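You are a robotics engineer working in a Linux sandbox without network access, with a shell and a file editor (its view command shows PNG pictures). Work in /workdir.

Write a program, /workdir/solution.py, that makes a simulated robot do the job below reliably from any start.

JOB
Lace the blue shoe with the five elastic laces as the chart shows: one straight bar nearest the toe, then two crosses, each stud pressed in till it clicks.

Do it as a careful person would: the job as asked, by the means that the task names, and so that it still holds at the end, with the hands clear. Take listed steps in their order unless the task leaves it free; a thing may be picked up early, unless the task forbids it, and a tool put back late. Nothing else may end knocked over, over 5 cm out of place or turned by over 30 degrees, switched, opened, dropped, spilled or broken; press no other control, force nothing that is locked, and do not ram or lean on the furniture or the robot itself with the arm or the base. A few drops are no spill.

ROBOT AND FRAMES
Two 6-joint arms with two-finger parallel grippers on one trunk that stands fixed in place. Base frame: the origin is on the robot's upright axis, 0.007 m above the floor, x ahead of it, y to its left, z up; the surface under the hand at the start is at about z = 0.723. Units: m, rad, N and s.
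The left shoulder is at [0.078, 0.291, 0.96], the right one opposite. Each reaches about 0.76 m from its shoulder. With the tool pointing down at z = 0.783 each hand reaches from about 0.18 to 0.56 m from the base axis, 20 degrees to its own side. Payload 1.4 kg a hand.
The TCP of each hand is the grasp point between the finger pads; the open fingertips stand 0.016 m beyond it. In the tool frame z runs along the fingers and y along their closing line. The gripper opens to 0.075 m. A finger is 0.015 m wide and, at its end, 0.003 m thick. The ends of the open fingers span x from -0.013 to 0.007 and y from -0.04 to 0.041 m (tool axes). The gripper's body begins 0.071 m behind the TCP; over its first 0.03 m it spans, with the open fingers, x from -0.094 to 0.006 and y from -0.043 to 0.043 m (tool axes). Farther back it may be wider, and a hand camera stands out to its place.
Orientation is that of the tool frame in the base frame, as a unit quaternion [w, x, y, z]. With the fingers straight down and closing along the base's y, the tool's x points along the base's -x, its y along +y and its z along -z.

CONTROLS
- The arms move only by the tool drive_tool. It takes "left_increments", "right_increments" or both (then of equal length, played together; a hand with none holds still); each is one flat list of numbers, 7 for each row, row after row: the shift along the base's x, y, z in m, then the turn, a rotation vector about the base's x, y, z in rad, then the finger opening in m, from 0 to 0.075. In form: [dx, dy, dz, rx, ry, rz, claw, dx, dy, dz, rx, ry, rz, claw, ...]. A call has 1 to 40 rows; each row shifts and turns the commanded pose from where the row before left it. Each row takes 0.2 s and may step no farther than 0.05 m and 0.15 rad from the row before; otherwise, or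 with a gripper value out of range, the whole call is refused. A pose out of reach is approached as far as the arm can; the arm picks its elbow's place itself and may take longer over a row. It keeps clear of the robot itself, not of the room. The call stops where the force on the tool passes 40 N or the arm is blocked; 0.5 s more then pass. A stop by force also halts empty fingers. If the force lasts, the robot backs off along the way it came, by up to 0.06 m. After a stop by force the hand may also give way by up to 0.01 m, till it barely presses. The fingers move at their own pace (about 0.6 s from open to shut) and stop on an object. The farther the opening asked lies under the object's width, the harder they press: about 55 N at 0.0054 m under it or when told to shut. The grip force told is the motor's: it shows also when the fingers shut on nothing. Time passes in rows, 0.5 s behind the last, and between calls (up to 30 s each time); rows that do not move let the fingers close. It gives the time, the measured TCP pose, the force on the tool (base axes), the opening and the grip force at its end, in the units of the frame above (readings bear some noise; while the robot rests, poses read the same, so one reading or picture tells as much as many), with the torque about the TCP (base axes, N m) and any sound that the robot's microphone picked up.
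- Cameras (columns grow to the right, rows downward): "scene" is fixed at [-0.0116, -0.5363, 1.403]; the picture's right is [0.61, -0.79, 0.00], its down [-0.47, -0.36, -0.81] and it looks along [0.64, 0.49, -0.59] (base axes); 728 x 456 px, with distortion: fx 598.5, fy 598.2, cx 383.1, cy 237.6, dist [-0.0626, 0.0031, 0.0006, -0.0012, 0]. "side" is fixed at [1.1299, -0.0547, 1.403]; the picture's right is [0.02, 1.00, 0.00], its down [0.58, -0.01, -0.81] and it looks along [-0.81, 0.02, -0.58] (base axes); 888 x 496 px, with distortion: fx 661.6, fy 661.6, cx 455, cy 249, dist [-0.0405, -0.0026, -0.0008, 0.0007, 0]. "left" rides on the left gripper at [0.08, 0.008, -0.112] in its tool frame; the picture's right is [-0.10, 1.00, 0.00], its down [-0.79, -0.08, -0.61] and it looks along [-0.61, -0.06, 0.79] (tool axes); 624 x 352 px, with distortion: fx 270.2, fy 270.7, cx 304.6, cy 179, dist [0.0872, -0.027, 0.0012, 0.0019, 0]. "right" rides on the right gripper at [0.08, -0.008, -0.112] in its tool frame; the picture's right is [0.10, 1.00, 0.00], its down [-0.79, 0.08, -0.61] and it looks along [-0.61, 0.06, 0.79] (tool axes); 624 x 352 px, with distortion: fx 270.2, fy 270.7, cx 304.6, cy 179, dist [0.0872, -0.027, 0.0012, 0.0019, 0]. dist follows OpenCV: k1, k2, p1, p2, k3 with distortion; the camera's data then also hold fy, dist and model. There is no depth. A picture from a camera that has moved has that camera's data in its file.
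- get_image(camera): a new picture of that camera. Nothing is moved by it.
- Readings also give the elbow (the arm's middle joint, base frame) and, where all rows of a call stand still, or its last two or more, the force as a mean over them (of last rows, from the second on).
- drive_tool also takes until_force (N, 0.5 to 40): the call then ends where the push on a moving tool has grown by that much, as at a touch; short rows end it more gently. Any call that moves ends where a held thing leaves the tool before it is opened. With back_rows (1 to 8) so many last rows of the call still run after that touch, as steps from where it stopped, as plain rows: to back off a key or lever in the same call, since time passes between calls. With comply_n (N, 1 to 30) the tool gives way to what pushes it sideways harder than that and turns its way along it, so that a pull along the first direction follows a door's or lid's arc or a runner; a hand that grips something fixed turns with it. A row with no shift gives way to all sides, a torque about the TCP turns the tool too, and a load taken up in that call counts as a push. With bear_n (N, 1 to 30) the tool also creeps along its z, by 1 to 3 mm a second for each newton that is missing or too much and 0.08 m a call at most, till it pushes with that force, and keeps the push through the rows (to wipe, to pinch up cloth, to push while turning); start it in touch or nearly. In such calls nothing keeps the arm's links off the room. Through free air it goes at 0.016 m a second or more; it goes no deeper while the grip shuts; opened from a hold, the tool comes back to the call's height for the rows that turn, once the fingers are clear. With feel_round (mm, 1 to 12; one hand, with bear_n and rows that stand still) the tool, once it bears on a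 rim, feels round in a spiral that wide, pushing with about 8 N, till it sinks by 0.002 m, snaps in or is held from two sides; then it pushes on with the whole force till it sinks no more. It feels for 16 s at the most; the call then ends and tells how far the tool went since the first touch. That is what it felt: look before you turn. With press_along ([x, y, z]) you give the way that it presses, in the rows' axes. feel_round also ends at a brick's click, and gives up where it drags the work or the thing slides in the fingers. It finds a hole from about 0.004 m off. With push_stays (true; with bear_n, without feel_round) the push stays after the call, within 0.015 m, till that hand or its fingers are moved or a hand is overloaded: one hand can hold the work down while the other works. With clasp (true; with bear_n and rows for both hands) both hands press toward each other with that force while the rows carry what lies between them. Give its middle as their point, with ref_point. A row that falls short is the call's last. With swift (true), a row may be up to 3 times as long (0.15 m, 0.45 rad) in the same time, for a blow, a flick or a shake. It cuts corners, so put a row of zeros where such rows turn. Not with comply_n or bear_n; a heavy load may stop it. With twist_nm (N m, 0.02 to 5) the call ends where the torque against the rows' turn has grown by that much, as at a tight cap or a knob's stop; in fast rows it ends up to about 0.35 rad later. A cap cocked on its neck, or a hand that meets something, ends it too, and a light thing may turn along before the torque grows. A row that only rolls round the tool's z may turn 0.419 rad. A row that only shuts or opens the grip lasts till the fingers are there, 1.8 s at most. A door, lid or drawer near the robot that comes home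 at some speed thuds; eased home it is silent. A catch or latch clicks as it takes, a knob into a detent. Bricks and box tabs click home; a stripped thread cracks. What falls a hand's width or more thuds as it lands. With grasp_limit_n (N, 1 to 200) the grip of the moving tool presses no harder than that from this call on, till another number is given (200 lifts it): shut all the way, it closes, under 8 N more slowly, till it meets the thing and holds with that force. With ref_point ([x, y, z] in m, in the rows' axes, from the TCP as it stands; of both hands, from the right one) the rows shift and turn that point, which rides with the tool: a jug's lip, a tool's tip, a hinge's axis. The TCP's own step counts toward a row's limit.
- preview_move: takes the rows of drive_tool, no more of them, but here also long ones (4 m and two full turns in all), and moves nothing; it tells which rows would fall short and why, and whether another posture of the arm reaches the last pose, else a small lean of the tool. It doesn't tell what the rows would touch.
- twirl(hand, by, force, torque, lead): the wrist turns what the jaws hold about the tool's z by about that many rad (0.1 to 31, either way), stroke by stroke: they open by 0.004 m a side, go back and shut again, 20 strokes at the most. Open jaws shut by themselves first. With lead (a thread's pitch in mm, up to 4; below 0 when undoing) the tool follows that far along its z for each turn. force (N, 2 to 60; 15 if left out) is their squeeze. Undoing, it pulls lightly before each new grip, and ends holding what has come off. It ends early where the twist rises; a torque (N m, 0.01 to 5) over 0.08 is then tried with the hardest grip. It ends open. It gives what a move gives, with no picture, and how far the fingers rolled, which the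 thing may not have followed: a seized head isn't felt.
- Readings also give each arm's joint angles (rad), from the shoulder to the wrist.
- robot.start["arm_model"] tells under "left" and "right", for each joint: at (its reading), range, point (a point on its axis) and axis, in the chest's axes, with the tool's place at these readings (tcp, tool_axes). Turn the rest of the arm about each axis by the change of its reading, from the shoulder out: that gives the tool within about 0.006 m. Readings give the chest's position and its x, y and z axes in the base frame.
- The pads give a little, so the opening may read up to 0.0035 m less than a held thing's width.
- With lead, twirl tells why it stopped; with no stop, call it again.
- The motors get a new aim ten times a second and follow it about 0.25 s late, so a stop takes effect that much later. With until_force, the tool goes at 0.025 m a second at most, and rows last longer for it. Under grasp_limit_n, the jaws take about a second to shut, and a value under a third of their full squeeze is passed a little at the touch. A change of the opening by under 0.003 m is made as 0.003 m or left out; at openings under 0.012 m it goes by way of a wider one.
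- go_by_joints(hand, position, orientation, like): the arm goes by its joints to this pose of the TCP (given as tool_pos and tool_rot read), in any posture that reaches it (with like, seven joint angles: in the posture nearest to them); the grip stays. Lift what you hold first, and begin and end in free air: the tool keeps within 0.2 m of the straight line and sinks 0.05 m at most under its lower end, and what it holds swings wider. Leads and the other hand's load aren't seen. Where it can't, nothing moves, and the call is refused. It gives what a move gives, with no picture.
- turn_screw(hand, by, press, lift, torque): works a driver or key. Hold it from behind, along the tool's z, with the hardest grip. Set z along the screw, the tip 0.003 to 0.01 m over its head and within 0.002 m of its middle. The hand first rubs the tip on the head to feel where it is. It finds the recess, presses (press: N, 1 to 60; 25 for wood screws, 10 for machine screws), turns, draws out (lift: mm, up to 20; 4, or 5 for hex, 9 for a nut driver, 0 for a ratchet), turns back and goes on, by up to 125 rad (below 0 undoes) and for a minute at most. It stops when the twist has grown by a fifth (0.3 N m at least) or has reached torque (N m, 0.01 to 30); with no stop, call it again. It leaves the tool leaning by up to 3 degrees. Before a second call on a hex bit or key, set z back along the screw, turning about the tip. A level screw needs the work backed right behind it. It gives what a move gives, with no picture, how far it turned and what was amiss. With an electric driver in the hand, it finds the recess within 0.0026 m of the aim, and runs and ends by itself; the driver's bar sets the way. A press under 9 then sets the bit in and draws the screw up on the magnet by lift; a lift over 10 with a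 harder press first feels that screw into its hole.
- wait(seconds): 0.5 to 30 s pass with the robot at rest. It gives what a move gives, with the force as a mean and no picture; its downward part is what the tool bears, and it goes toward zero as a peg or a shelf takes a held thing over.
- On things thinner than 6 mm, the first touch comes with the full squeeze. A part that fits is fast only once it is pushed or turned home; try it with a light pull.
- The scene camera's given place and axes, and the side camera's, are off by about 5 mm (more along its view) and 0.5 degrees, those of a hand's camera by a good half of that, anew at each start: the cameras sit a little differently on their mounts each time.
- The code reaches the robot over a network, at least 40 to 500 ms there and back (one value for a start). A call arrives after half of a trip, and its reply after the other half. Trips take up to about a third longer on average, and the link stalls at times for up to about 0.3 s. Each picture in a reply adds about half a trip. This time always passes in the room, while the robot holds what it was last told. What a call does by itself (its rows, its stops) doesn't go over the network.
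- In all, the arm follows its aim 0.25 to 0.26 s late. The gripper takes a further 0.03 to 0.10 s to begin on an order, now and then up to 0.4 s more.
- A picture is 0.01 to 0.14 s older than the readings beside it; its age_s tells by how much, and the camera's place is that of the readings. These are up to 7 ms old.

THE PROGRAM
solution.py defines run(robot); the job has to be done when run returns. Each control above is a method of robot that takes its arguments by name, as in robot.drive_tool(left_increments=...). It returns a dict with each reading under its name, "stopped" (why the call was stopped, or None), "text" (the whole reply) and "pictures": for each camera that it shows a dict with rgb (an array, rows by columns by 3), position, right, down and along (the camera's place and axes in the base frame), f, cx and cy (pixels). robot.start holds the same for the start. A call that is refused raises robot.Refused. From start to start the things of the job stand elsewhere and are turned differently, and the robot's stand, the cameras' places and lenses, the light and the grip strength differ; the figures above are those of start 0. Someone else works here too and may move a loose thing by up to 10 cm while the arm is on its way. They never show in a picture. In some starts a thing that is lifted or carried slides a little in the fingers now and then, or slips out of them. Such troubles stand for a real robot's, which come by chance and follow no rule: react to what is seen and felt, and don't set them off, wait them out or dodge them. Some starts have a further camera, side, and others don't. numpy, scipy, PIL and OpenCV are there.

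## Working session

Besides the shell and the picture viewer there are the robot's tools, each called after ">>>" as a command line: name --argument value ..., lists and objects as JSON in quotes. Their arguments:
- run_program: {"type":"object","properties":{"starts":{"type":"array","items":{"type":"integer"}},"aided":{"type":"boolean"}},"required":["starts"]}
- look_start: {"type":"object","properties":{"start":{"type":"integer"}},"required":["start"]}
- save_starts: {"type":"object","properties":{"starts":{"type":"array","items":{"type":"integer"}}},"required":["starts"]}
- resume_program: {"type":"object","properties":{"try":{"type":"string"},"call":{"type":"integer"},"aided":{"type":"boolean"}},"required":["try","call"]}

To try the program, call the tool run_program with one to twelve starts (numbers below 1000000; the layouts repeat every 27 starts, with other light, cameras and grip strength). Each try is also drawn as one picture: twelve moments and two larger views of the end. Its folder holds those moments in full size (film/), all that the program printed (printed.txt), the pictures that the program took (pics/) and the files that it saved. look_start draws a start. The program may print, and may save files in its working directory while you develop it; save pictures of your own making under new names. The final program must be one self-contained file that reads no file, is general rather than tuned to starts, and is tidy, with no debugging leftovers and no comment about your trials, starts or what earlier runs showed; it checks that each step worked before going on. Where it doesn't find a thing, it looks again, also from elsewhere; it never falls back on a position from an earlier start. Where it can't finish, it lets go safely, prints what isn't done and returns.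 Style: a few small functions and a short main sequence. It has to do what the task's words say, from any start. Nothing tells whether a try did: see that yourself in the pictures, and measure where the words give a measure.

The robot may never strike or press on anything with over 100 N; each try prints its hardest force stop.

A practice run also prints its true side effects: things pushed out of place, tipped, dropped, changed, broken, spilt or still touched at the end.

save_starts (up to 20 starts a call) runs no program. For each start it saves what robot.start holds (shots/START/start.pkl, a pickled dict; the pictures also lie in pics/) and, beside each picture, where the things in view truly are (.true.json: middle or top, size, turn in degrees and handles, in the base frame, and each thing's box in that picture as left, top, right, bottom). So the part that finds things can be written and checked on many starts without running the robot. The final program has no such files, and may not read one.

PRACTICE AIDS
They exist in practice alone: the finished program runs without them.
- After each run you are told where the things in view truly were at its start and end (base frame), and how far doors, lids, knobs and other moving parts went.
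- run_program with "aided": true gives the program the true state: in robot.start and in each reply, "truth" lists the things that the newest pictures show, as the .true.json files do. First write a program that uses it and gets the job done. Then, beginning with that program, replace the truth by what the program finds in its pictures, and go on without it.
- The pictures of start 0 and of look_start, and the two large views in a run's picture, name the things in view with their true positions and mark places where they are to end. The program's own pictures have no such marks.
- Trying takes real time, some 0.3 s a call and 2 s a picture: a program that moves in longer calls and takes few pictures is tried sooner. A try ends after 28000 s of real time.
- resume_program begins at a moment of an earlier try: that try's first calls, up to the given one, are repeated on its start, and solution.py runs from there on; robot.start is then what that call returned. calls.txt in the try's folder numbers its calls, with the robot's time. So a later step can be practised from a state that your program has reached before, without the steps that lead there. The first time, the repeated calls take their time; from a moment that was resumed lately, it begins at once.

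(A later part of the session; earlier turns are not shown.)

```bash
cd /workdir && wc -l src/*.py dev/hooks.py && cat src/a_base.py src/b_arm.py
```

```text
  129 src/a_base.py
  321 src/b_arm.py
  112 src/c_shoe.py
  114 src/d_stud.py
   79 src/e_find.py
  126 src/f_plan.py
   78 src/g_survey.py
  179 src/h_skills.py
   34 src/i_main.py
   61 dev/hooks.py
 1233 total
"""Lace the blue shoe with five elastic laces: a bar at the toe, then two crosses.

One hand lifts a lace out of the holder, the right hand takes the stud that dangles
and presses it into its eyelet, then picks the other stud off the shoe and presses
that in too. Every step is aimed and checked with the hand cameras.
"""
import copy

import cv2
import numpy as np
from scipy.ndimage import map_coordinates
from scipy.optimize import least_squares
from scipy.spatial import cKDTree
from scipy.spatial.transform import Rotation

MM = 1e-3
DEG = np.pi / 180
AHEAD, LEFT, UP = np.eye(3)


class Trouble(Exception):
    """A step did not work out."""


# ---------------------------------------------------------------- geometry

def norm(v):
    return np.linalg.norm(v, axis=-1)


def dot(a, b):
    return (a * b).sum(-1)


def unit(v):
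    v = np.asarray(v, float)
    return v / np.maximum(norm(v), 1e-12)[..., None]


def turn(rotvec):
    rotvec = np.asarray(rotvec, float)
    return Rotation.from_rotvec(rotvec.reshape(-1, 3)).as_matrix().reshape(rotvec.shape + (3,))


def rotvec(R):
    return Rotation.from_matrix(R.reshape(-1, 3, 3)).as_rotvec().reshape(R.shape[:-1])


def axes(z, x):
    """Rotation with this z axis and its x axis as near to x as can be."""
    z, x = np.broadcast_arrays(unit(z), np.asarray(x, float))
    x = unit(x - z * dot(x, z)[..., None])
    return np.stack([x, np.cross(z, x), z], -1)


def grid(*ranges):
    return np.stack(np.meshgrid(*ranges, indexing="ij"), -1).reshape(-1, len(ranges))


def circle(radius, count):
    angle = np.arange(count) * 2 * np.pi / count
    return radius * np.stack([np.cos(angle), np.sin(angle), 0 * angle], -1)


def sphere(count):
    z, angle = np.linspace(-1, 1, count + 2)[1:-1], 2.39996 * np.arange(count)
    return np.c_[np.sqrt(1 - z * z) * np.cos(angle), np.sqrt(1 - z * z) * np.sin(angle), z]


class Pose:
    """A rigid transform, or an array of them."""

    def __init__(self, p=(0, 0, 0), R=np.eye(3)):
        p = np.asarray(p, float)
        shape = np.broadcast_shapes(p.shape[:-1], R.shape[:-2])
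        self.p = np.array(np.broadcast_to(p, shape + (3,)))
        self.R = np.array(np.broadcast_to(R, shape + (3, 3)))
        self.x, self.y, self.z = np.moveaxis(self.R, -1, 0)

    def __matmul__(self, other):
        return Pose(self.p + (self.R @ other.p[..., None])[..., 0], self.R @ other.R)

    def __call__(self, points):
        return points @ np.swapaxes(self.R, -1, -2) + (self.p[..., None, :] if np.ndim(points) > 1 else self.p)

    def __getitem__(self, index):
        return Pose(self.p[index], self.R[index])

    def __add__(self, shift):
        return Pose(self.p + shift, self.R)

    def inverse(self):
        back = np.swapaxes(self.R, -1, -2)
        return Pose(-(back @ self.p[..., None])[..., 0], back)

    def nudged(self, change):
        return Pose(self.p + change[..., :3], turn(change[..., 3:]) @ self.R)


def meeting(points, ways):
    """The place nearest to lines through these points along these unit ways."""
    across = np.eye(3) - ways[:, :, None] * ways[:, None]
    return np.linalg.solve(across.sum(0), (across @ points[..., None]).sum(0))[:, 0]


def slid(thing, change):
    """A level thing shifted and turned by (x, y, z, yaw)."""
    return Pose(thing.p + change[..., :3], turn(UP * change[..., 3:]) @ thing.R)


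def fit(residuals, spread, guess=None, rounds=25):
    """Robust least squares for parameters expected within `spread` of zero."""
    spread = np.asarray(spread, float)
    start = np.zeros(len(spread)) if guess is None else guess / spread
    found = least_squares(lambda x: np.r_[np.ravel(residuals(x * spread)), x], start,
                          loss="soft_l1", max_nfev=rounds, ftol=1e-5)
    return found.x * spread


def anneal(score, tries, spread, rounds=15, keep=60):
    """The parameters with the best score, and that score, bred from `tries` by ever smaller random steps."""
    dice = np.random.default_rng(0)
    for size in np.geomspace(1, 0.03, rounds):
        scores = np.concatenate([score(part) for part in np.array_split(tries, len(tries) // 4000 + 1)])
        best = tries[np.argsort(-scores)[:keep]]
        tries = np.vstack([best, *(best + size * dice.normal(0, spread, (12, *best.shape)))])
    return best[0], scores.max()


# ---------------------------------------------------------------- arms

SHOULDER_OUT, UPPER_ARM, FOREARM, FOREARM_BEND, WRIST = 0.02, 0.264, 0.25224, 0.2402, 0.074
TCP_FROM_WRIST = np.array([0.044, 0, 0.1663])
JOINTS = [0, 1, 3, 4, 5, 6]
STIFFNESS = np.array([80, 80, 80, 12, 12, 11])
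FRICTION_LAG = np.array([[7, 22, 14, 12, 19, 14], [-7, -29, -18, -14, -16, -14]]) * 1e-3
GEAR_PLAY = np.array([3.1, 1.5, 0.6, 1, 1.8, 1.2]) * 1e-3


def sag(q):
    """How far the arm's weight bends each joint beyond its reading."""
    _, lift, elbow, wrist, swing, _ = np.moveaxis(q, -1, 0)
    pitch = lift + elbow + wrist
    fore = 5.2 * np.sin(lift + elbow - FOREARM_BEND) + 1.7 * np.sin(pitch)
    return 1e-3 * np.stack([0 * lift, 9 * np.sin(lift) + fore, fore, 10 * np.sin(pitch),
                            -6.5 * np.cos(pitch) * np.cos(swing), 0 * lift], -1)


class Arm:
    """Kinematics and motion of one arm. Joint friction is met by commanding each joint a little ahead."""

    def __init__(self, robot, side):
        self.robot, self.side = robot, side
        self.sign = 1 if side == "right" else -1
        self.base = np.array([0.06, -0.3 * self.sign, 0.96])
        self.low, self.high = np.array(robot.start["arm_model"][side]["range"])[JOINTS].T
        self.set_errors(np.zeros(14))
        self.lag = FRICTION_LAG.copy()
        self.mount = self.held = None
        self.claw = 0.075
        self.command = np.array(robot.start[side + "_joint angles"])[JOINTS]
        self.read(robot.start)

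    def forward(self, q):
        q = np.moveaxis(q, -1, 0)[..., None]
        out = AHEAD * np.cos(q[0]) + LEFT * np.sin(self.sign * q[0])

        def link(angle):
            return out * np.sin(angle) + UP * np.cos(angle)

        pitch = q[1] + q[2] + q[3]
        wrist = (self.base + SHOULDER_OUT * out + UPPER_ARM * link(q[1])
                 + FOREARM * link(q[1] + q[2] - FOREARM_BEND) + WRIST * link(pitch))
        z = link(pitch) * np.sin(q[4]) + self.sign * np.cross(UP, out) * np.cos(q[4])
        x = link(pitch + np.pi / 2)
        R = axes(z, x * np.cos(q[5]) + self.sign * np.cross(z, x) * np.sin(q[5]))
        return Pose(wrist + R @ TCP_FROM_WRIST, R)

    def solve(self, pose):
        """Joint readings for a true pose, and the angle to spare before a limit (below 0: out of reach)."""
        pose = self.stand.inverse() @ pose @ self.hand.inverse()
        wrist = pose.p - pose.R @ TCP_FROM_WRIST - self.base
        out = unit(wrist * [1, 1, 0])
        pitch = np.arctan2(dot(pose.z, out), pose.z[..., 2]) % (2 * np.pi)
        x = out * np.cos(pitch)[..., None] - UP * np.sin(pitch)[..., None]
        roll = self.sign * np.arctan2(dot(np.cross(x, pose.x), pose.z), dot(x, pose.x))
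        swing = np.arccos(np.clip(self.sign * dot(pose.z, np.cross(UP, out)), -1, 1))
        far = dot(wrist, out) - SHOULDER_OUT - WRIST * np.sin(pitch)
        high = wrist[..., 2] - WRIST * np.cos(pitch)
        stretch = (far ** 2 + high ** 2 - UPPER_ARM ** 2 - FOREARM ** 2) / (2 * UPPER_ARM * FOREARM)
        bend = np.arccos(np.clip(stretch, -1, 0.955))
        lift = np.arctan2(far, high) - np.arctan2(FOREARM * np.sin(bend), UPPER_ARM + FOREARM * np.cos(bend))
        elbow = bend + FOREARM_BEND
        q = np.stack([self.sign * np.arctan2(out[..., 1], out[..., 0]), lift, elbow,
                      pitch - lift - elbow, swing, roll], -1)
        q -= self.offset + sag(q - self.offset)
        spare = np.minimum(q - self.low, self.high - q).min(-1)
        return q, np.minimum.reduce([spare, 3 * (0.957 - stretch), np.sin(swing) - 0.35])

    def jacobian(self, q):
        here, moved = self.forward(q), self.forward(q + 1e-5 * np.eye(6))
        return np.c_[moved.p - here.p, rotvec(moved.R @ here.R.T)].T / 1e-5

    def true_pose(self, q):
        return self.stand @ self.forward(q + self.offset + sag(q)) @ self.hand

    def set_errors(self, errors):
        """Take on the joints' offsets (6), the hand's own (6) and the lean of the arm's base (2)."""
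        self.offset = errors[:6]
        self.hand = Pose(MM * np.array([-0.8, 0, -0.7])).nudged(errors[6:12])
        self.stand = Pose(R=turn([errors[12], errors[13] - 0.017, 0]))
        middle = np.array([0, 0.5, 1.7, 1.1, np.pi / 2, 0])
        self.stand += self.forward(middle).p - self.true_pose(middle).p

    @property
    def pose(self):
        return self.true_pose(self.q)

    def read(self, reply):
        q = np.array(reply[self.side + "_joint angles"])[JOINTS]
        J = self.jacobian(q)[:3]
        rest = reply[self.side + "_tool_pos"] - self.forward(q).p
        q += J.T @ np.linalg.solve(J @ J.T + 0.03 * np.eye(3), rest)
        self.q = q - np.clip(self.command - q, -GEAR_PLAY, GEAR_PLAY)
        self.width = reply[self.side + "_grip_width"]
        self.reply = reply

    def drive(self, commands, **options):
        """Send joint commands, one a row, as the tool increments that they amount to."""
        path = [self.command]
        for q in np.clip(commands, self.low + 0.02, self.high - 0.02):
            a, b = self.forward(path[-1]), self.forward(q)
            parts = int(max(norm(b.p - a.p) / 0.045, norm(rotvec(b.R @ a.R.T)) / 0.135)) + 1
            path += list(np.linspace(path[-1], q, parts + 1)[1:])
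        poses = self.forward(np.array(path))
        rows = np.c_[np.diff(poses.p, axis=0), rotvec(poses.R[1:] @ poses.inverse().R[:-1]),
                     np.full(len(path) - 1, self.claw)]
        self.heard = ""
        for first in range(0, len(rows), 40):
            options[self.side + "_increments"] = rows[first:first + 40].ravel().tolist()
            self.command = path[min(first + 40, len(rows))]
            self.read(self.robot.drive_tool(**options))
            self.heard += self.reply["text"]
            note_move(self)
            if self.reply["stopped"] or "out of reach" in self.reply["text"]:
                self.anchor()
                raise Trouble(f"the {self.side} arm was stopped")

    def anchor(self):
        """Make the commanded pose known again after the robot has changed it."""
        here = self.forward(self.q)
        self.command = self.q.copy()
        try:
            self.read(self.robot.go_by_joints(
                hand=self.side, position=here.p.tolist(), like=np.insert(self.q, 2, 0).tolist(),
                orientation=np.roll(Rotation.from_matrix(here.R).as_quat(), 1).tolist()))
        except self.robot.Refused:
            note("ANCHOR REFUSED", sys.exc_info()[1])
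            pass

    def follow(self, path, **options):
        """Move through joint readings, and learn how far each joint trails its command."""
        lead, last, commands = self.command - self.q, self.q, [self.command]
        way = np.zeros(6)
        for q in path:
            moving = abs(q - last) > 0.001
            way = np.where(moving, np.sign(q - last), way)
            lead = np.where(moving, np.where(way > 0, *self.lag), lead)
            last = np.where(moving, q, last)
            commands.append(q + lead)
        before, (*commands, end) = self.q, commands
        easing = [end + (commands[-1] - end) * left for left in (0.4, 0.18, 0.07, 0, 0)]
        self.drive(commands[1:] + easing, **options)
        trail = self.command - self.q
        for k, sense in enumerate((1, -1)):
            known = (way == sense) & ((sense * (self.q - before) > 0.002) | (sense * (trail - self.lag[k]) > 0))
            ratio = np.clip(trail / FRICTION_LAG[k], 0.4, 2.0)
            self.lag[k] += 0.35 * known * (ratio * FRICTION_LAG[k] - self.lag[k])

    def line(self, goal, step=0.035, about=np.zeros(3)):
        """Poses on the way to the goal, with the tool's point `about` going straight and easing in."""
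        here = self.pose
        shift, spin = goal(about) - here(about), rotvec(goal.R @ here.R.T)
        count = int(1.25 * max(norm(shift) / step, norm(spin) / 0.125)) + 1
        t = np.interp(np.arange(1, count + 1) / count, [0, 0.6, 0.8, 1], [0, 0.74, 0.93, 1])[:, None]
        R = turn(spin * t) @ here.R
        return Pose(here(about) + shift * t - R @ about, R)

    def move(self, goal, step=0.035, about=np.zeros(3), **options):
        path, spare = self.solve(self.line(goal, step, about))
        if spare[-1] < 0:
            raise Trouble(f"the {self.side} hand cannot reach there")
        self.follow(path, **options)

    def settle(self, goal, within=0.7 * MM, tries=4):
        """Creep to a pose till the readings agree with it; tells how far off it stays."""
        for _ in range(tries):
            self.move(goal, step=0.008)
            note("settle", (goal.inverse() @ self.pose).p / MM, (self.q - self.solve(goal)[0]) * 1e3)
            if norm(self.pose.p - goal.p) < within:
                break
        return norm(self.pose.p - goal.p)

    def grip(self, **options):
        self.claw = 0
        self.drive([self.command], **options)

    def release(self, opening):
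        """Open the fingers, which may make the robot shift the commanded pose."""
        self.claw, self.held = opening, None
        self.read(self.robot.drive_tool(**{self.side + "_increments": [0] * 6 + [opening]}))
        note_move(self)
        self.anchor()

    def look(self):
        view = View(self.robot.get_image(camera=self.side)["pictures"][self.side])
        if self.mount is None:
            self.mount = self.forward(self.q).inverse() @ view.pose
        view.pose, view.q, view.tool, view.width = self.pose @ self.mount, self.q, self.pose, self.width
        note_view(self, view)
        return view


# ---------------------------------------------------------------- pictures

class View:
    """A picture with its camera's pose and lens."""

    def __init__(self, picture):
        self.rgb = np.asarray(picture["rgb"], np.float32)
        self.pose = Pose(picture["position"], axes(picture["along"], picture["right"]))
        self.focal = np.array([picture["f"], picture.get("fy", picture["f"])])
        self.centre = np.array([picture["cx"], picture["cy"]])
        self.dist = np.array(picture.get("dist", np.zeros(5)), float)

    def at(self, pose):
        view = copy.copy(self)
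        view.pose = pose
        return view

    def project(self, points):
        local = (points - self.pose.p) @ self.pose.R
        x, y = np.moveaxis(local[..., :2] / np.maximum(local[..., 2:], 1e-3), -1, 0)
        k1, k2, p1, p2, k3 = self.dist
        r = np.minimum(x * x + y * y, 3)
        gain = 1 + r * (k1 + r * (k2 + r * k3))
        return self.centre + self.focal * np.stack([x * gain + 2 * p1 * x * y + p2 * (r + 2 * x * x),
                                                    y * gain + 2 * p2 * x * y + p1 * (r + 2 * y * y)], -1)

    def rays(self, pixels):
        flat = ((np.asarray(pixels, float) - self.centre) / self.focal).reshape(-1, 1, 2)
        flat = cv2.undistortPoints(flat, np.eye(3), self.dist)[:, 0]
        return unit(np.c_[flat, np.ones(len(flat))] @ self.pose.R.T)

    def pixel_size(self, points):
        return (points - self.pose.p) @ self.pose.z / self.focal[0]


def sample(image, pixels, order=1):
    return map_coordinates(image, [pixels[..., 1], pixels[..., 0]], order=order)


def blur(image, sigma):
    return cv2.GaussianBlur(np.asarray(image, np.float32), (0, 0), sigma)


def edges(image, pixels, normals, span):
    """Where the image rises most steeply along each normal, and how steeply (0 where there is no edge)."""
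    steps = np.arange(-span, span + 0.01, 0.05)
    slope = np.gradient(sample(image, pixels[:, None] + steps[:, None] * normals[:, None], 3), 0.05, axis=1)
    best = slope.argmax(1)
    return pixels + steps[best, None] * normals, slope.max(1) * (abs(steps[best]) < span - 0.12)


# ---------------------------------------------------------------- the hand

# Straight edges of a finger's outline: x, distance from its pad, z (tool frame).
FINGER_EDGES = MM * np.array([[(-36, 1.24, -20), (-8.39, -0.26, 11)], [(-2.5, 0.14, 16), (6.5, 0.11, 16)],
                              [(6.5, 0.11, 16), (6.5, 2.2, 16)], [(6.89, 3.05, 14), (6.87, 6.29, -4)],
                              [(7.15, 8.4, -14), (7.1, 14.33, -28)]])
FINGER_SAMPLES = (24, 8, 3, 16, 12)
FINGERTIP = np.array([1, 0, 15]) * MM
SIGHT = unit([-0.53, 0, 0.85])


def finger_outline(view, width, side):
    """Pixels on the outline of one finger, with their outward normals; the view is in the tool frame."""
    def pixels(slide):
        points = np.vstack([a + (b - a) * (np.arange(1, n + 1)[:, None] / (n + 1) + slide)
                            for (a, b), n in zip(FINGER_EDGES, FINGER_SAMPLES)])
        return view.project((points + LEFT * width / 2) * [1, side, 1])

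    along = pixels(0.01) - pixels(0)
    return pixels(0), unit(along[:, ::-1] * [side, -side])


def calibrate_camera(arm, view):
    """Find where the hand's camera truly sits, from the outline of the open fingers."""
    image = blur(np.log(view.rgb[..., 1] + 10), 0.7)

    def outlines(change):
        return [finger_outline(view.at(arm.mount.nudged(change)), arm.width, side) for side in (-1, 1)]

    def pixels(change):
        return np.vstack([p for p, _ in outlines(change)])

    shifts, rough = grid(range(-18, 19), range(-18, 19))[:, None], []
    for p, n in outlines(np.zeros(6)):
        contrast = sample(image, p + shifts + 1.5 * n) - sample(image, p + shifts - 1.5 * n)
        rough.append(p + shifts[np.minimum(contrast, 0.5).mean(1).argmax()])
    spread = [5 * MM] * 3 + [0.003] * 3
    change = fit(lambda c: (pixels(c) - np.vstack(rough)) / 3, spread)
    for span in (3, 1.5):
        normals = np.vstack([n for _, n in outlines(change)])
        seen, slope = edges(np.exp(image), pixels(change), normals, span)
        change = fit(lambda c: dot(pixels(c) - seen, normals)[slope > 3] / 0.3, spread, change)
    agree = np.mean((abs(dot(pixels(change) - seen, normals)) < 0.5) & (slope > 3))
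    note("camera", arm.side, change * 1e3, agree)
    if agree > 0.8:
        arm.mount = arm.mount.nudged(change)
    return agree > 0.8


def finger_back(z):
    return np.interp(z, [-0.07, -0.055, -0.02, 0.016], [-0.095, -0.085, -0.036, -0.004])


def finger_thickness(z):
    return np.interp(z, [-0.07, -0.012, 0.016], [0.03, 0.0077, 0.0027])


def hand_points(opening):
    """Points on the fingers, the gripper's body, its camera and the wrist (tool frame)."""
    points = []
    for z in np.array([16, 12, 7, 1, -7, -17, -30, -45, -58]) * MM:
        for x in np.linspace(finger_back(z), 0.007, 5):
            points += [(x, side * (opening / 2 + t), z) for side in (-1, 1) for t in (0, finger_thickness(z))]
    return np.vstack([points, grid([-0.094, -0.044, 0.006], [-0.048, 0, 0.048], [-0.071, -0.1]),
                      grid([0.07, 0.11], [-0.024, 0.024], [-0.098, -0.138]),
                      grid([-0.1, -0.005], [-0.04, 0.04], [-0.15, -0.2])])


def finger_distance(points, opening):
    """Distance of points (tool frame) from the nearer finger."""
    x, y, z = np.moveaxis(points, -1, 0)
    inward = abs(y) - opening / 2
    return np.maximum.reduce([x - 0.007, 0.75 * (finger_back(z) - x), z - 0.016,
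                              -inward, inward - finger_thickness(z)])
```

```bash
cd /workdir && cat src/c_shoe.py src/d_stud.py src/e_find.py
```

```text
# ---------------------------------------------------------------- the shoe

# Shoe frame: origin at the root of the tongue, x toward the heel, z up. Eyelets 0 to 4 run
# from the toe to the heel on the side of -y, and 5 to 9 face them.
EYELET_PLACES = MM * np.array([(8.77, 21.75, 12.45), (24.21, 21.60, 20.68), (39.48, 21.23, 29.20),
                               (54.80, 20.31, 37.47), (71.70, 21.65, 39.99)])
EYELET_NORMALS = np.array([(-0.43, 0.12, 0.89), (-0.48, 0.20, 0.85), (-0.48, 0.30, 0.83),
                           (-0.37, 0.50, 0.79), (-0.26, 0.70, 0.66)])
EYELETS = Pose(np.r_[EYELET_PLACES * [1, -1, 1], EYELET_PLACES],
               axes(-np.r_[EYELET_NORMALS * [1, -1, 1], EYELET_NORMALS], AHEAD))
RING_RADIUS = 4.4 * MM
INSTEP = np.array([42, 0, 27]) * MM
TABLE_BELOW_SHOE = 79 * MM

# The upper: at each x, its distance from a line 25 mm under the origin, every 10 degrees from the top down.
UPPER_X = MM * np.array([-78, -62, -40, -20, 0, 10, 25, 40, 55, 70, 85, 100, 130, 175, 200])
UPPER_RADIUS = MM * np.array([
    [1, 1, 1, 1, 2, 2, 3, 4, 5, 8],
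    [20, 20, 20, 21, 22, 24, 25, 27, 29, 30],
    [28, 29, 30, 31, 32, 35, 37, 38, 39, 40],
    [32, 33, 34, 35, 37, 40, 42, 44, 44, 44],
    [36, 36, 38, 39, 41, 44, 46, 47, 47, 46],
    [40, 41, 42, 44, 45, 46, 47, 47, 47, 46],
    [49, 49, 50, 51, 51, 50, 48, 47, 47, 46],
    [57, 58, 58, 57, 55, 51, 48, 46, 45, 44],
    [67, 67, 65, 60, 56, 51, 48, 45, 42, 41],
    [75, 74, 68, 61, 55, 51, 47, 44, 42, 40],
    [85, 85, 73, 62, 54, 49, 46, 43, 40, 39],
    [83, 85, 79, 64, 53, 47, 44, 41, 38, 37],
    [79, 81, 80, 70, 53, 47, 42, 38, 36, 34],
    [95, 95, 85, 66, 53, 47, 41, 37, 34, 32],
    [1, 1, 1, 1, 2, 2, 3, 4, 5, 8]])
UPPER_STEEPNESS = np.sqrt(1 + np.gradient(UPPER_RADIUS, UPPER_X, axis=0).clip(-1, 1) ** 2
                          + np.gradient(np.log(UPPER_RADIUS), 10 * DEG, axis=1).clip(-2, 0.5) ** 2)


def shoe_distance(points):
    """Distance of points (shoe frame) from the shoe and the board that holds it."""
    x, y, z = np.moveaxis(points, -1, 0)
    where = [np.interp(x, UPPER_X, range(len(UPPER_X))), np.arctan2(abs(y), z + 0.025) / (10 * DEG)]
    radius, steepness = (map_coordinates(table, where, order=1, mode="nearest")
                         for table in (UPPER_RADIUS, UPPER_STEEPNESS))
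    beyond = x - x.clip(UPPER_X[0], UPPER_X[-1])
    upper = (np.sqrt(y ** 2 + (z + 0.025) ** 2 + beyond ** 2) - radius) / steepness
    board = np.maximum.reduce([z + 0.038, abs(y) - 0.085, abs(x - 0.06) - 0.18])
    return np.minimum(upper, board)


def facing(view, shoe, eyelets, least):
    placed = shoe @ EYELETS
    return [e for e in eyelets if unit(placed.p[e] - view.pose.p) @ placed.z[e] > least]


def ring_candidates(view, shoe, eyelets, span):
    """Bright rings within `span` pixels of where each eyelet is expected: eyelet numbers and pixels."""
    pad = span + 40
    image = np.pad(blur(np.log(view.rgb[..., :2].min(-1) + 15), 0.5), pad, mode="edge")
    found = []
    for e in facing(view, shoe, eyelets, 0.35):
        eyelet = shoe @ EYELETS[e]
        middle = view.project(eyelet.p)
        if (middle < 0).any() or (middle > view.rgb.shape[1::-1]).any():
            continue
        ring, cloth = (np.array([image[v - span:v + span + 1, u - span:u + span + 1]
                                 for u, v in view.project(eyelet(circle(r, 12))).round().astype(int) + pad])
                       for r in (3.5 * MM, 5.8 * MM))
        score = blur(np.sort(np.minimum(ring - cloth, 0.7), axis=0)[:10].mean(0), 0.8)
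        peaks = np.argwhere((score == cv2.dilate(score, np.ones((7, 7)))) & (score > 0.22))
        found += [(e, *(middle + peak[::-1] - span)) for peak in peaks]
    found = np.reshape(found, (-1, 3))
    return found[:, 0].astype(int), found[:, 1:]


def ring_centre(view, eyelet, pixel):
    """The centre of a ring to a fraction of a pixel, or None where its rim is not clear."""
    rim = view.project(eyelet(circle(RING_RADIUS, 24))) - view.project(eyelet.p)
    normals = unit((np.roll(rim, -1, 0) - np.roll(rim, 1, 0))[:, ::-1] * [1, -1])
    normals *= np.sign(dot(normals, rim))[:, None]
    left, top = np.maximum(pixel.astype(int) - 20, 0)
    patch = view.rgb[top:top + 41, left:left + 41]
    if min(patch.shape[:2]) < 10:
        return None
    pixel = pixel - (left, top)
    for span in (2, 1.3):
        seen, slope = edges(-patch[..., 0], pixel + rim, normals, span)
        outside = pixel + rim + 2 * normals
        clear = (slope > 6) & (sample(patch[..., 2], outside) > 1.2 * sample(patch[..., 0], outside))
        if clear.sum() < 16:
            return None
        A, b = np.c_[normals, np.ones(24)][clear], dot(seen - pixel - rim, normals)[clear]
        change = np.linalg.lstsq(A, b, rcond=None)[0]
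        pixel = pixel + change[:2]
    return pixel + (left, top) if np.std(A @ change - b) < 0.45 else None


def agreeing(number, pixel, expected, span):
    """Of marks found near their expected pixels, those that are off in the same way: {number: pixel}."""
    if not len(number):
        return {}
    shift = pixel - expected[number]
    apart = norm(shift[:, None] - shift) / (2.5 + span / 6)
    best = (np.exp(-apart ** 2).sum(1) - 0.5 * norm(shift) / span).argmax()
    return {int(number[k]): pixel[k] for k in np.argsort(-apart[best]) if apart[best, k] < 1.3}


def find_eyelets(view, shoe, eyelets, span):
    """The eyelets that show near their expected places: {number: pixel}."""
    rough = agreeing(*ring_candidates(view, shoe, eyelets, span), view.project(shoe(EYELETS.p)), span)
    found = {e: ring_centre(view, shoe @ EYELETS[e], pixel) for e, pixel in rough.items()}
    return {e: pixel for e, pixel in found.items() if pixel is not None}


# ---------------------------------------------------------------- studs in pictures

# Stud frame: origin in the middle of the head, z along the peg, x along the cord.
HEAD_RADIUS, HEAD_HALF, BEVEL = 6 * MM, 5.3 * MM, 0.8 * MM
PEG_RADIUS, PEG_TIP = 1.9 * MM, np.array([0, 0, 11]) * MM
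CORD_RADIUS, CORD_LEVEL, LACE_LENGTH = 1.7 * MM, 2.5 * MM, 62 * MM
ZOOM = 3


class Patch:
    """A part of a picture as two maps: the distance to anything orange, and to an edge of it."""

    def __init__(self, view, point, reach):
        self.view, self.size = view, view.pixel_size(point)
        half = int(reach / self.size) + 1
        self.corner = view.project(point).round() - half
        rgb = cv2.getRectSubPix(view.rgb, (2 * half + 1,) * 2, tuple(self.corner + half))
        rgb = blur(cv2.resize(rgb, None, fx=ZOOM, fy=ZOOM, interpolation=cv2.INTER_CUBIC), 1.6)
        self.to_orange = self.distances(warm(rgb))
        lines = cv2.Canny(rgb.clip(0, 255).astype(np.uint8), 10, 20, L2gradient=True) > 0
        self.to_edge = blur(self.distances(lines & (self.to_orange < self.size)), 0.7)

    def distances(self, mask):
        return cv2.distanceTransform((~mask).astype(np.uint8), cv2.DIST_L2, 5).clip(0, 999) * self.size / ZOOM

    def lookup(self, points):
        pixels = (self.view.project(points) - self.corner + 0.5) * ZOOM - 0.5
        pixels = pixels.clip(0, len(self.to_edge) - 1)
        return sample(self.to_edge, pixels), sample(self.to_orange, pixels, 0)


def stud_outline(stud, eye):
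    """Points on the edges of studs as seen from `eye`, and the weight of each as evidence."""
    sight = unit(stud.p - eye)
    along = dot(sight, stud.z)[..., None]
    across, facing_eye = np.sqrt(1 - along ** 2), Pose(stud.p, axes(stud.z, -np.sign(along) * sight))
    arc = (circle(HEAD_RADIUS - BEVEL, 18) + UP * (HEAD_HALF - BEVEL))[np.arange(-4, 5)]
    sides = grid([0], [BEVEL - HEAD_RADIUS, HEAD_RADIUS - BEVEL], [-3 * MM, 0, 3 * MM])
    head = facing_eye(np.r_[arc, -arc, sides])
    rims = np.r_[arc * [1, 1, -1], arc * [-1, 1, 1]] * 1.11

    def aside(points):
        offset = points - stud.p[..., None, :]
        return offset - sight[..., None, :] * dot(offset, sight[..., None, :])[..., None]

    peg = np.r_[grid([0], [-PEG_RADIUS, PEG_RADIUS], [7 * MM, 8.7 * MM]), [PEG_TIP] * 2]
    cord = stud(grid(MM * np.array([8, 10, 12]), [0], [CORD_LEVEL]))
    flank = CORD_RADIUS * unit(np.cross(stud.x, sight))[..., None, :]
    cord_shows = 0.7 * np.clip(norm(aside(cord)) / MM - 7, 0, 1)
    peg_shows = np.clip(((peg[:, 2] - HEAD_HALF) * across - HEAD_RADIUS * abs(along)) / MM - 0.5, 0, 1)
    apart = np.minimum(3 * across, 1)
    inner = 0.5 * apart * np.minimum(3 * abs(along), 1) * np.ones(9)
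    weights = [np.ones(18) + 0 * along, apart * np.ones(6), inner * (along > 0), inner * (along < 0),
               peg_shows, cord_shows, cord_shows]
    points = [head + BEVEL * unit(aside(head)), facing_eye(np.r_[rims, peg]), cord + flank, cord - flank]
    return np.concatenate(points, -2), np.concatenate(weights, -1)


def stud_score(stud, patches, shows=lambda points: 1):
    """How well studs in these poses match the pictures; about 1 for a stud in plain view."""
    total = 0
    for patch in patches:
        points, weights = stud_outline(stud, patch.view.pose.p)
        to_edge, to_orange = patch.lookup(points)
        match = 1.2 / (1 + (to_edge / (0.6 * MM)) ** 2) - 0.2 - np.clip(to_orange / MM - 0.5, 0, 1.5)
        total = total + dot(match, weights * shows(points)) / 26
    return total / len(patches)


def fit_stud(views, guess, shift, spin, **options):
    """The stud's pose within about `shift` and `spin` (along its own axes) of the guess, and its score."""
    patches = [Patch(view, guess.p, 0.02 + 2 * np.max(shift)) for view in views]
    spread = np.r_[shift * np.ones(3), spin * np.ones(3)]

    def placed(x):
        return guess @ Pose().nudged(x * spread)

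    def score(x):
        return stud_score(placed(x), patches, **options) - 0.01 * dot(x, x)

    x, _ = anneal(score, np.random.default_rng(0).normal(size=(4000, 6)), 0.4)
    return placed(x), stud_score(placed(x), patches, **options)


def spot(views, places):
    """Of these places, the one where the pictures most agree on an orange blob the size of a stud's head."""
    total = 0
    for view in views:
        r, g, b = np.moveaxis(blur(view.rgb, 1), -1, 0)
        image = np.clip(np.minimum(r - g, 2 * (g - b)) / (r + 30), 0, 1)
        pixels, size = view.project(places)[:, None], view.pixel_size(places)[:, None, None]
        inner, outer = (np.sort(sample(image, pixels + circle(radius, 10)[:, :2] / size, 0), 1)
                        for radius in (4.5 * MM, 8.5 * MM))
        total = total + np.sqrt(np.maximum(inner[:, :6].mean(1) - outer[:, 3:8].mean(1), 0))
    note("spot", total.max() / len(views))
    if total.max() < 0.25 * len(views):
        raise Trouble("no stud is to be seen")
    return places[total.argmax()]


def find_stud(views, near):
    """The pose of a stud that lies any way round near a place, and its score."""
    patches = [Patch(view, near, 0.025) for view in views]
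    tips = np.repeat(sphere(300), 8, 0)
    tries = Pose(near, axes(tips, np.random.default_rng(0).normal(size=tips.shape)))
    scores, found = stud_score(tries, patches), []
    for _ in range(8):
        guess = tries[scores.argmax()]
        scores[tips @ guess.z > 0.75] = -np.inf
        found.append(fit_stud(views, guess, 1.5 * MM, [0.35, 0.35, 1.5]))
    note("find_stud", [(s.z.round(1).tolist(), round(float(c), 2)) for s, c in sorted(found, key=lambda f: -f[1])[:5]])
    return max(found, key=lambda pair: pair[1])


# ---------------------------------------------------------------- finding the shoe and the holder

# Holder frame: origin amid the studs' heads, x along the laces. Lace k has the studs k and k + 5.
HOLDER_STUDS = Pose(grid([-0.031, 0.031], 0.042 * np.arange(-2, 3), [0]),
                    axes(-UP, np.repeat([AHEAD, -AHEAD], 5, 0)))
TABLE_BELOW_HOLDER = 20 * MM
TABLE_ABOUT = 0.73


def blue(rgb):
    r, g, b = np.moveaxis(rgb, -1, 0)
    return (b > 1.15 * r) & (b > 1.05 * g)


def grey(rgb):
    r, g, b = np.moveaxis(rgb, -1, 0)
    return (rgb.max(-1) < 135) & (g < 1.1 * np.maximum(r, b)) & (np.ptp(rgb, axis=-1) < 0.4 * g)


def warm(rgb):
    r, g, b = np.moveaxis(rgb, -1, 0)
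    return (r > 1.15 * g + 3) & (r > 1.5 * b + 4)


def orange(rgb):
    r, g, b = np.moveaxis(rgb, -1, 0)
    return warm(rgb) & (g > 1.3 * b)


def shoe_looks():
    """Points of the shoe on its board, each with the colour test that it should pass (+1) or fail (-1)."""
    angle = np.arange(10) * 10 * DEG
    half = np.stack(np.broadcast_arrays(UPPER_X[:, None], UPPER_RADIUS * np.sin(angle),
                                        UPPER_RADIUS * np.cos(angle) - 0.025), -1)[1:-1, 1::3].reshape(-1, 3)
    along = np.linspace(-0.09, 0.21, 9)
    return [(np.r_[half, half * [1, -1, 1]], blue, 1), (grid(along, [-0.072, 0.072], [-0.058]), warm, 1),
            (grid(along, [-0.125, 0.125], [-0.079]), blue, -1), (grid(along, [-0.125, 0.125], [-0.079]), warm, -1)]


def holder_looks(laces):
    """The same for the holder with these laces in it."""
    across = HOLDER_STUDS.p[laces, 1]
    between = grid([-0.04, 0, 0.03], 0.042 * np.array([-2.4, -1.5, -0.5, 0.5, 1.5, 2.4]), [-0.006])
    return [(grid([-0.034, -0.028, 0.028, 0.034], np.r_[across - 0.003, across + 0.003], [0]), orange, 1),
            (between, grey, 0.7), (between, warm, -0.5), (grid([-0.08], [-0.08, 0, 0.08], [-0.02]), grey, -0.2),
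            (grid([-0.03, 0.03], [-0.135, 0.135], [-0.02]), grey, -0.3)]


def find_thing(views, looks, level):
    """The pose on the table that best gives a thing its looks in the pictures, and how well the best one fits."""
    maps = [[blur(test(view.rgb), 1.2) for _, test, _ in looks] for view in views]

    def placed(x):
        return slid(Pose([0, 0, level]), x)

    def matches(x):
        return np.maximum(0, [sum(weight * sample(image, view.project(placed(x)(points)), 0).mean(-1)
                                  for image, (points, _, weight) in zip(images, looks))
                              for view, images in zip(views, maps)])

    tries = grid(np.arange(0.25, 0.8, 0.008), np.arange(-0.6, 0.6, 0.008), [0], np.arange(-1, 1.01, 0.125))
    x, _ = anneal(lambda x: (matches(x) ** 2).sum(0) - (x[:, 2] / 0.06) ** 2, tries, [0.006, 0.006, 0.004, 0.06])
    return placed(x), matches(x).max()


def thickness(view):
    """For each pixel, how many pixels it lies inside something orange."""
    return cv2.distanceTransform(warm(blur(view.rgb, 0.6)).astype(np.uint8), cv2.DIST_L2, 5) - 0.8


def find_heads(view, holder, studs, span):
    """The holder's studs that show near their expected places: {number: pixel}."""
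    cores = thickness(view) * view.pixel_size(holder.p) > 3.3 * MM
    centres = cv2.connectedComponentsWithStats(cores.astype(np.uint8))[3][1:]
    expected = view.project(holder(HOLDER_STUDS.p))
    k, near = np.nonzero(norm(expected[studs, None] - centres) < span)
    return agreeing(np.array(studs)[k], centres[near], expected, span)
```

```bash
cd /workdir && cat src/f_plan.py src/g_survey.py
```

```text
# ---------------------------------------------------------------- planning moves

HEAD_POINTS = np.vstack([circle(HEAD_RADIUS, 12) + UP * z for z in (-HEAD_HALF, 0, HEAD_HALF)])
OPENING = 20 * MM


class Job:
    """What is known of the work."""

    def __init__(self, robot):
        self.robot = robot
        self.left, self.right = Arm(robot, "left"), Arm(robot, "right")
        self.shoe = self.holder = None
        self.stock = list(range(5))
        self.seated = []

    def other(self, arm):
        return self.left if arm is self.right else self.right

    def ground(self, points):
        """Distance of points from the table, the shoe and the holder."""
        x, y, z = np.moveaxis(self.holder.inverse()(points), -1, 0)
        holder = np.maximum.reduce([abs(x) - 0.055, abs(y) - 0.11, z + 0.006])
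        return np.minimum.reduce([shoe_distance(self.shoe.inverse()(points)), holder, z + TABLE_BELOW_HOLDER])

    def heads(self):
        """Points on the heads of the studs in the shoe and in the holder."""
        seats = self.shoe @ EYELETS[self.seated] @ Pose(-UP * HEAD_HALF)
        stock = self.holder @ HOLDER_STUDS[self.stock + [k + 5 for k in self.stock]]
        return np.r_[seats(HEAD_POINTS), stock(HEAD_POINTS)].reshape(-1, 3)


def strain(job, arm, tools, opening, sunk=0, other=None):
    """How awkward tool poses are: near 0 when well in reach and clear of everything, over 1 when not.

    `sunk` is how far the ground is known to lie under its model here, `other` where the other hand will be.
    """
    spare = arm.solve(tools)[1]
    tools, shape = tools[spare > 0], hand_points(opening)
    points, from_tips = tools(shape), norm(shape - FINGERTIP)
    other_hand = cKDTree((other or job.other(arm).pose)(hand_points(job.other(arm).width)))
    gaps = [(job.ground(points) + sunk - 0.06 * from_tips).min(-1),
            finger_distance(tools.inverse()(job.heads()), opening).min(-1, initial=1),
            (other_hand.query(points, distance_upper_bound=0.1)[0] - 0.02 - 0.15 * from_tips).min(-1) / 6]
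    cost = np.full(len(spare), np.inf)
    cost[spare > 0] = np.exp(-spare[spare > 0] / 0.1) + np.exp(-np.array(gaps) / (1.2 * MM)).sum(0)
    return cost


def best_of(costs, what):
    note("   best", what, np.min(costs))
    if np.min(costs) > 6:
        raise Trouble(f"there is no room {what}")
    return np.argmin(costs)


def travel(job, arm, goal, step=0.035, sunk=0):
    """Take the fingertips to the goal, straight or in as low an arc as keeps the hand clear."""
    q, spare = arm.solve(goal)
    if spare < 0:
        raise Trouble(f"the {arm.side} hand cannot reach there")
    start, shift = arm.pose(FINGERTIP), goal(FINGERTIP) - arm.pose(FINGERTIP)
    paths, costs = [], []
    for arc in (0, 0.006, 0.015, 0.03, 0.06, 0.1):
        count = int(1.5 * max((norm(shift) + arc) / step, norm(q - arm.q) / 0.16)) + 2
        t = np.sin(np.linspace(0, np.pi / 2, count + 1)[1:, None]) ** 2
        R = arm.true_pose(arm.q + (q - arm.q) * t).R
        path = arm.solve(Pose(start + shift * t + UP * arc * np.sin(np.pi * t) ** 0.7 - R @ FINGERTIP, R))[0]
        paths.append(np.vstack([path[:-1].clip(arm.low + 0.04, arm.high - 0.04), q]))
        costs.append(strain(job, arm, arm.true_pose(paths[-1][:-1]), max(arm.width, arm.claw), sunk).max() + 8 * arc)
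    arm.follow(paths[best_of(np.array(costs) / 3, f"for the {arm.side} hand to get there")])


def peek(job, arm, target, way, gap, roll=0, side=None):
    """A picture of a target `gap` beyond the fingertips, looking as nearly along `way` as the arm can.

    The camera keeps to the given side of the hand, or else to the side of the arm's base turned by `roll`.
    """
    if side is None:
        side = turn(UP * roll) @ unit((arm.base - target) * [1, 1, 0]) - UP
    ways = sphere(1500)
    ways = np.repeat(ways[np.argsort(-ways @ way)[:120]], 5, 0)
    rolls = np.tile([-1, -0.5, 0, 0.5, 1], 120)
    R = axes(ways, side) @ turn(UP * rolls[:, None]) @ axes(SIGHT, AHEAD).T
    tools = Pose(target - gap * ways - R @ FINGERTIP, R)
    cost = strain(job, arm, tools, arm.claw, -8 * MM) + 10 * (1 - ways @ unit(way)) + 0.2 * rolls ** 2
    travel(job, arm, tools[best_of(cost, "to look")])
    return arm.look()


def all_grasps():
    """Ways to hold a stud, as its pose in the tool frame, and what speaks against each."""
    spin, tilt = grid(np.arange(0, 360, 15) * DEG, np.r_[-50:75:5, 75:300:20] * DEG).T
    R = turn(-LEFT * tilt[:, None]) @ turn(UP * spin[:, None])
    over_cord = abs(np.sin(spin)) > 0.55
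    depth = MM * np.minimum(4 - 5.25 * abs(np.sin(tilt)), np.where(over_cord, 0.3 - 1.5 * np.sin(tilt) ** 2, 4))
    inward = np.where(tilt[:, None] < 73 * DEG, depth[:, None] * R[..., 2], 2 * MM * UP)
    return Pose(FINGERTIP + UP * MM - inward, R), 0.15 * over_cord + 1.0 * np.sin(tilt) ** 2


GRASPS, GRASP_COSTS = all_grasps()


def seats(job, eyelet, partner):
    """Poses in which a stud can go into an eyelet, and what speaks against each."""
    hole = job.shoe @ EYELETS[eyelet]
    spin, lean = grid(np.arange(-75, 76, 15) * DEG, [-6 * DEG, 0, 6 * DEG]).T
    R = turn(job.shoe.y * lean[:, None]) @ axes(hole.z, job.shoe(EYELETS.p[partner]) - hole.p) @ turn(UP * spin[:, None])
    return Pose(hole.p, R) @ Pose(-UP * HEAD_HALF), 0.8 * spin ** 2 + 60 * lean ** 2


def seating_costs(job, eyelet, partner, grasps):
    """For each grasp (rows) and each of the eyelet's seats, how awkward pressing the stud in is."""
    studs, costs = seats(job, eyelet, partner)
    return np.array([strain(job, job.right, studs @ grasps[k].inverse(), 15 * MM, 2 * MM) + costs
                     for k in range(len(grasps.p))])


def way_back(job, arm, tool, sunk=0):
    """The clearest direction between the finger pads in which to come to a tool pose or leave it."""
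    angles = np.arange(-60, 61, 15) * DEG
    ways = turn(tool.y * angles[:, None]) @ -tool.z
    costs = sum(strain(job, arm, tool + far * ways, max(arm.claw, arm.width), sunk) for far in (0.005, 0.015))
    return ways[np.argmin(costs + 0.02 * angles ** 2)]


# ---------------------------------------------------------------- measuring the work

ARM_ERRORS = [0.002, 0.012, 0.009, 0.045, 0.025, 0.04] + [0.5 * MM] * 3 + [0.004] * 3 + [0.003, 0.005]


def calibrate_arm(arm, thing, marks, sightings):
    """Fit the arm's errors and a level thing's pose to sightings of its marks: (view, {mark: pixel})."""
    def misses(x):
        arm.set_errors(x[4:])
        cameras = arm.true_pose(np.array([view.q for view, _ in sightings])) @ arm.mount
        points = slid(thing, x[:4])(marks)
        return np.vstack([view.at(cameras[k]).project(points[list(found)]) - list(found.values())
                          for k, (view, found) in enumerate(sightings)])

    x = fit(lambda x: misses(x) / 2.5, [0.05, 0.05, 0.03, 0.3] + ARM_ERRORS)
    note("calibrated", arm.side, x * 1e3, len(misses(x)), np.median(norm(misses(x))))
    return slid(thing, x[:4]), np.median(norm(misses(x)))


def park(job, arm):
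    out = turn(UP * 0.15 * arm.sign) @ AHEAD
    travel(job, arm, Pose(arm.base + 0.29 * out - 0.02 * UP, axes(0.45 * out - UP, -out)))


def find_work(job):
    """Find the shoe and the holder roughly, and set both hand cameras right."""
    views = [View(picture) for picture in job.robot.start["pictures"].values()]
    job.shoe, _ = find_thing(views, shoe_looks(), TABLE_ABOUT + TABLE_BELOW_SHOE)
    job.holder, _ = find_thing(views, holder_looks(job.stock), TABLE_ABOUT + TABLE_BELOW_HOLDER)
    for arm in (job.left, job.right):
        park(job, arm)
    for arm in (job.left, job.right):
        for aside in (0.05, 0, 0.1, -0.05):
            bare = np.array([0.38, -arm.sign * aside, TABLE_ABOUT])
            if calibrate_camera(arm, peek(job, arm, bare, 0.6 * unit(bare - arm.base) - UP, 0.09)):
                break
        else:
            raise Trouble(f"the {arm.side} camera does not show its fingers clearly")
        park(job, arm)


def survey_shoe(job):
    """Look at the eyelets from all sides, which gives both the shoe's pose and the right arm's errors."""
    arm, sightings, miss = job.right, [], np.inf
    ways = [(0.7, 0, 0), (0.5, -0.5, 0), (1.2, -0.6, 0.5), (2.2, 0, 0), (1.2, 0.6, -0.5), (0.7, 0.6, 0.2),
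            (0.4, 0.6, 1.2), (0.1, 0, 0.6), (1.8, 0.8, 0.6), (1.8, -0.8, -0.6), (0.3, 0.5, -1), (0.4, -0.6, -1.2)]
    for ahead, aside, roll in ways * 2:
        view = peek(job, arm, job.shoe(INSTEP), job.shoe.R @ [ahead, aside, -1], 0.05 if sightings else 0.085, roll)
        found = find_eyelets(view, job.shoe, range(10), 22 if sightings else 60)
        note("survey", sorted(found))
        if len(found) >= 4 and (sightings or {0, 4} <= {e % 5 for e in found}):
            sightings.append((view, found))
            job.shoe, miss = calibrate_arm(arm, job.shoe, EYELETS.p, sightings)
        if len(sightings) >= len(ways) and miss < 1:
            return
    raise Trouble("the eyelets cannot be made out")


def holder_view(job, arm, steep=1, aside=0, roll=0, gap=0.09):
    """Look at the holder: the view, and the studs that it shows."""
    out = unit((job.holder.p - arm.base) * [1, 1, 0])
    return peek(job, arm, job.holder.p + 0.02 * out, out + aside * np.cross(UP, out) - steep * UP, gap, roll)


def survey_holder(job):
    """Look at the laces from several sides, which gives both the holder's pose and the left arm's errors."""
    arm, sightings = job.left, []
    for steep, aside, roll in [(0.8, 0, 0), (0.8, -0.5, 0.5), (0.45, 0, 0), (0.8, 0.5, -0.5), (1.3, 0, 0)]:
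        view = holder_view(job, arm, steep, aside, roll, 0.1 if sightings else 0.13)
        if not sightings:
            job.holder, _ = find_thing([view], holder_looks(job.stock), job.holder.p[2])
        found = find_heads(view, job.holder, list(range(10)), 22)
        note("survey", sorted(found))
        if len(found) >= 5:
            sightings.append((view, found))
            job.holder, miss = calibrate_arm(arm, job.holder, HOLDER_STUDS.p, sightings)
```

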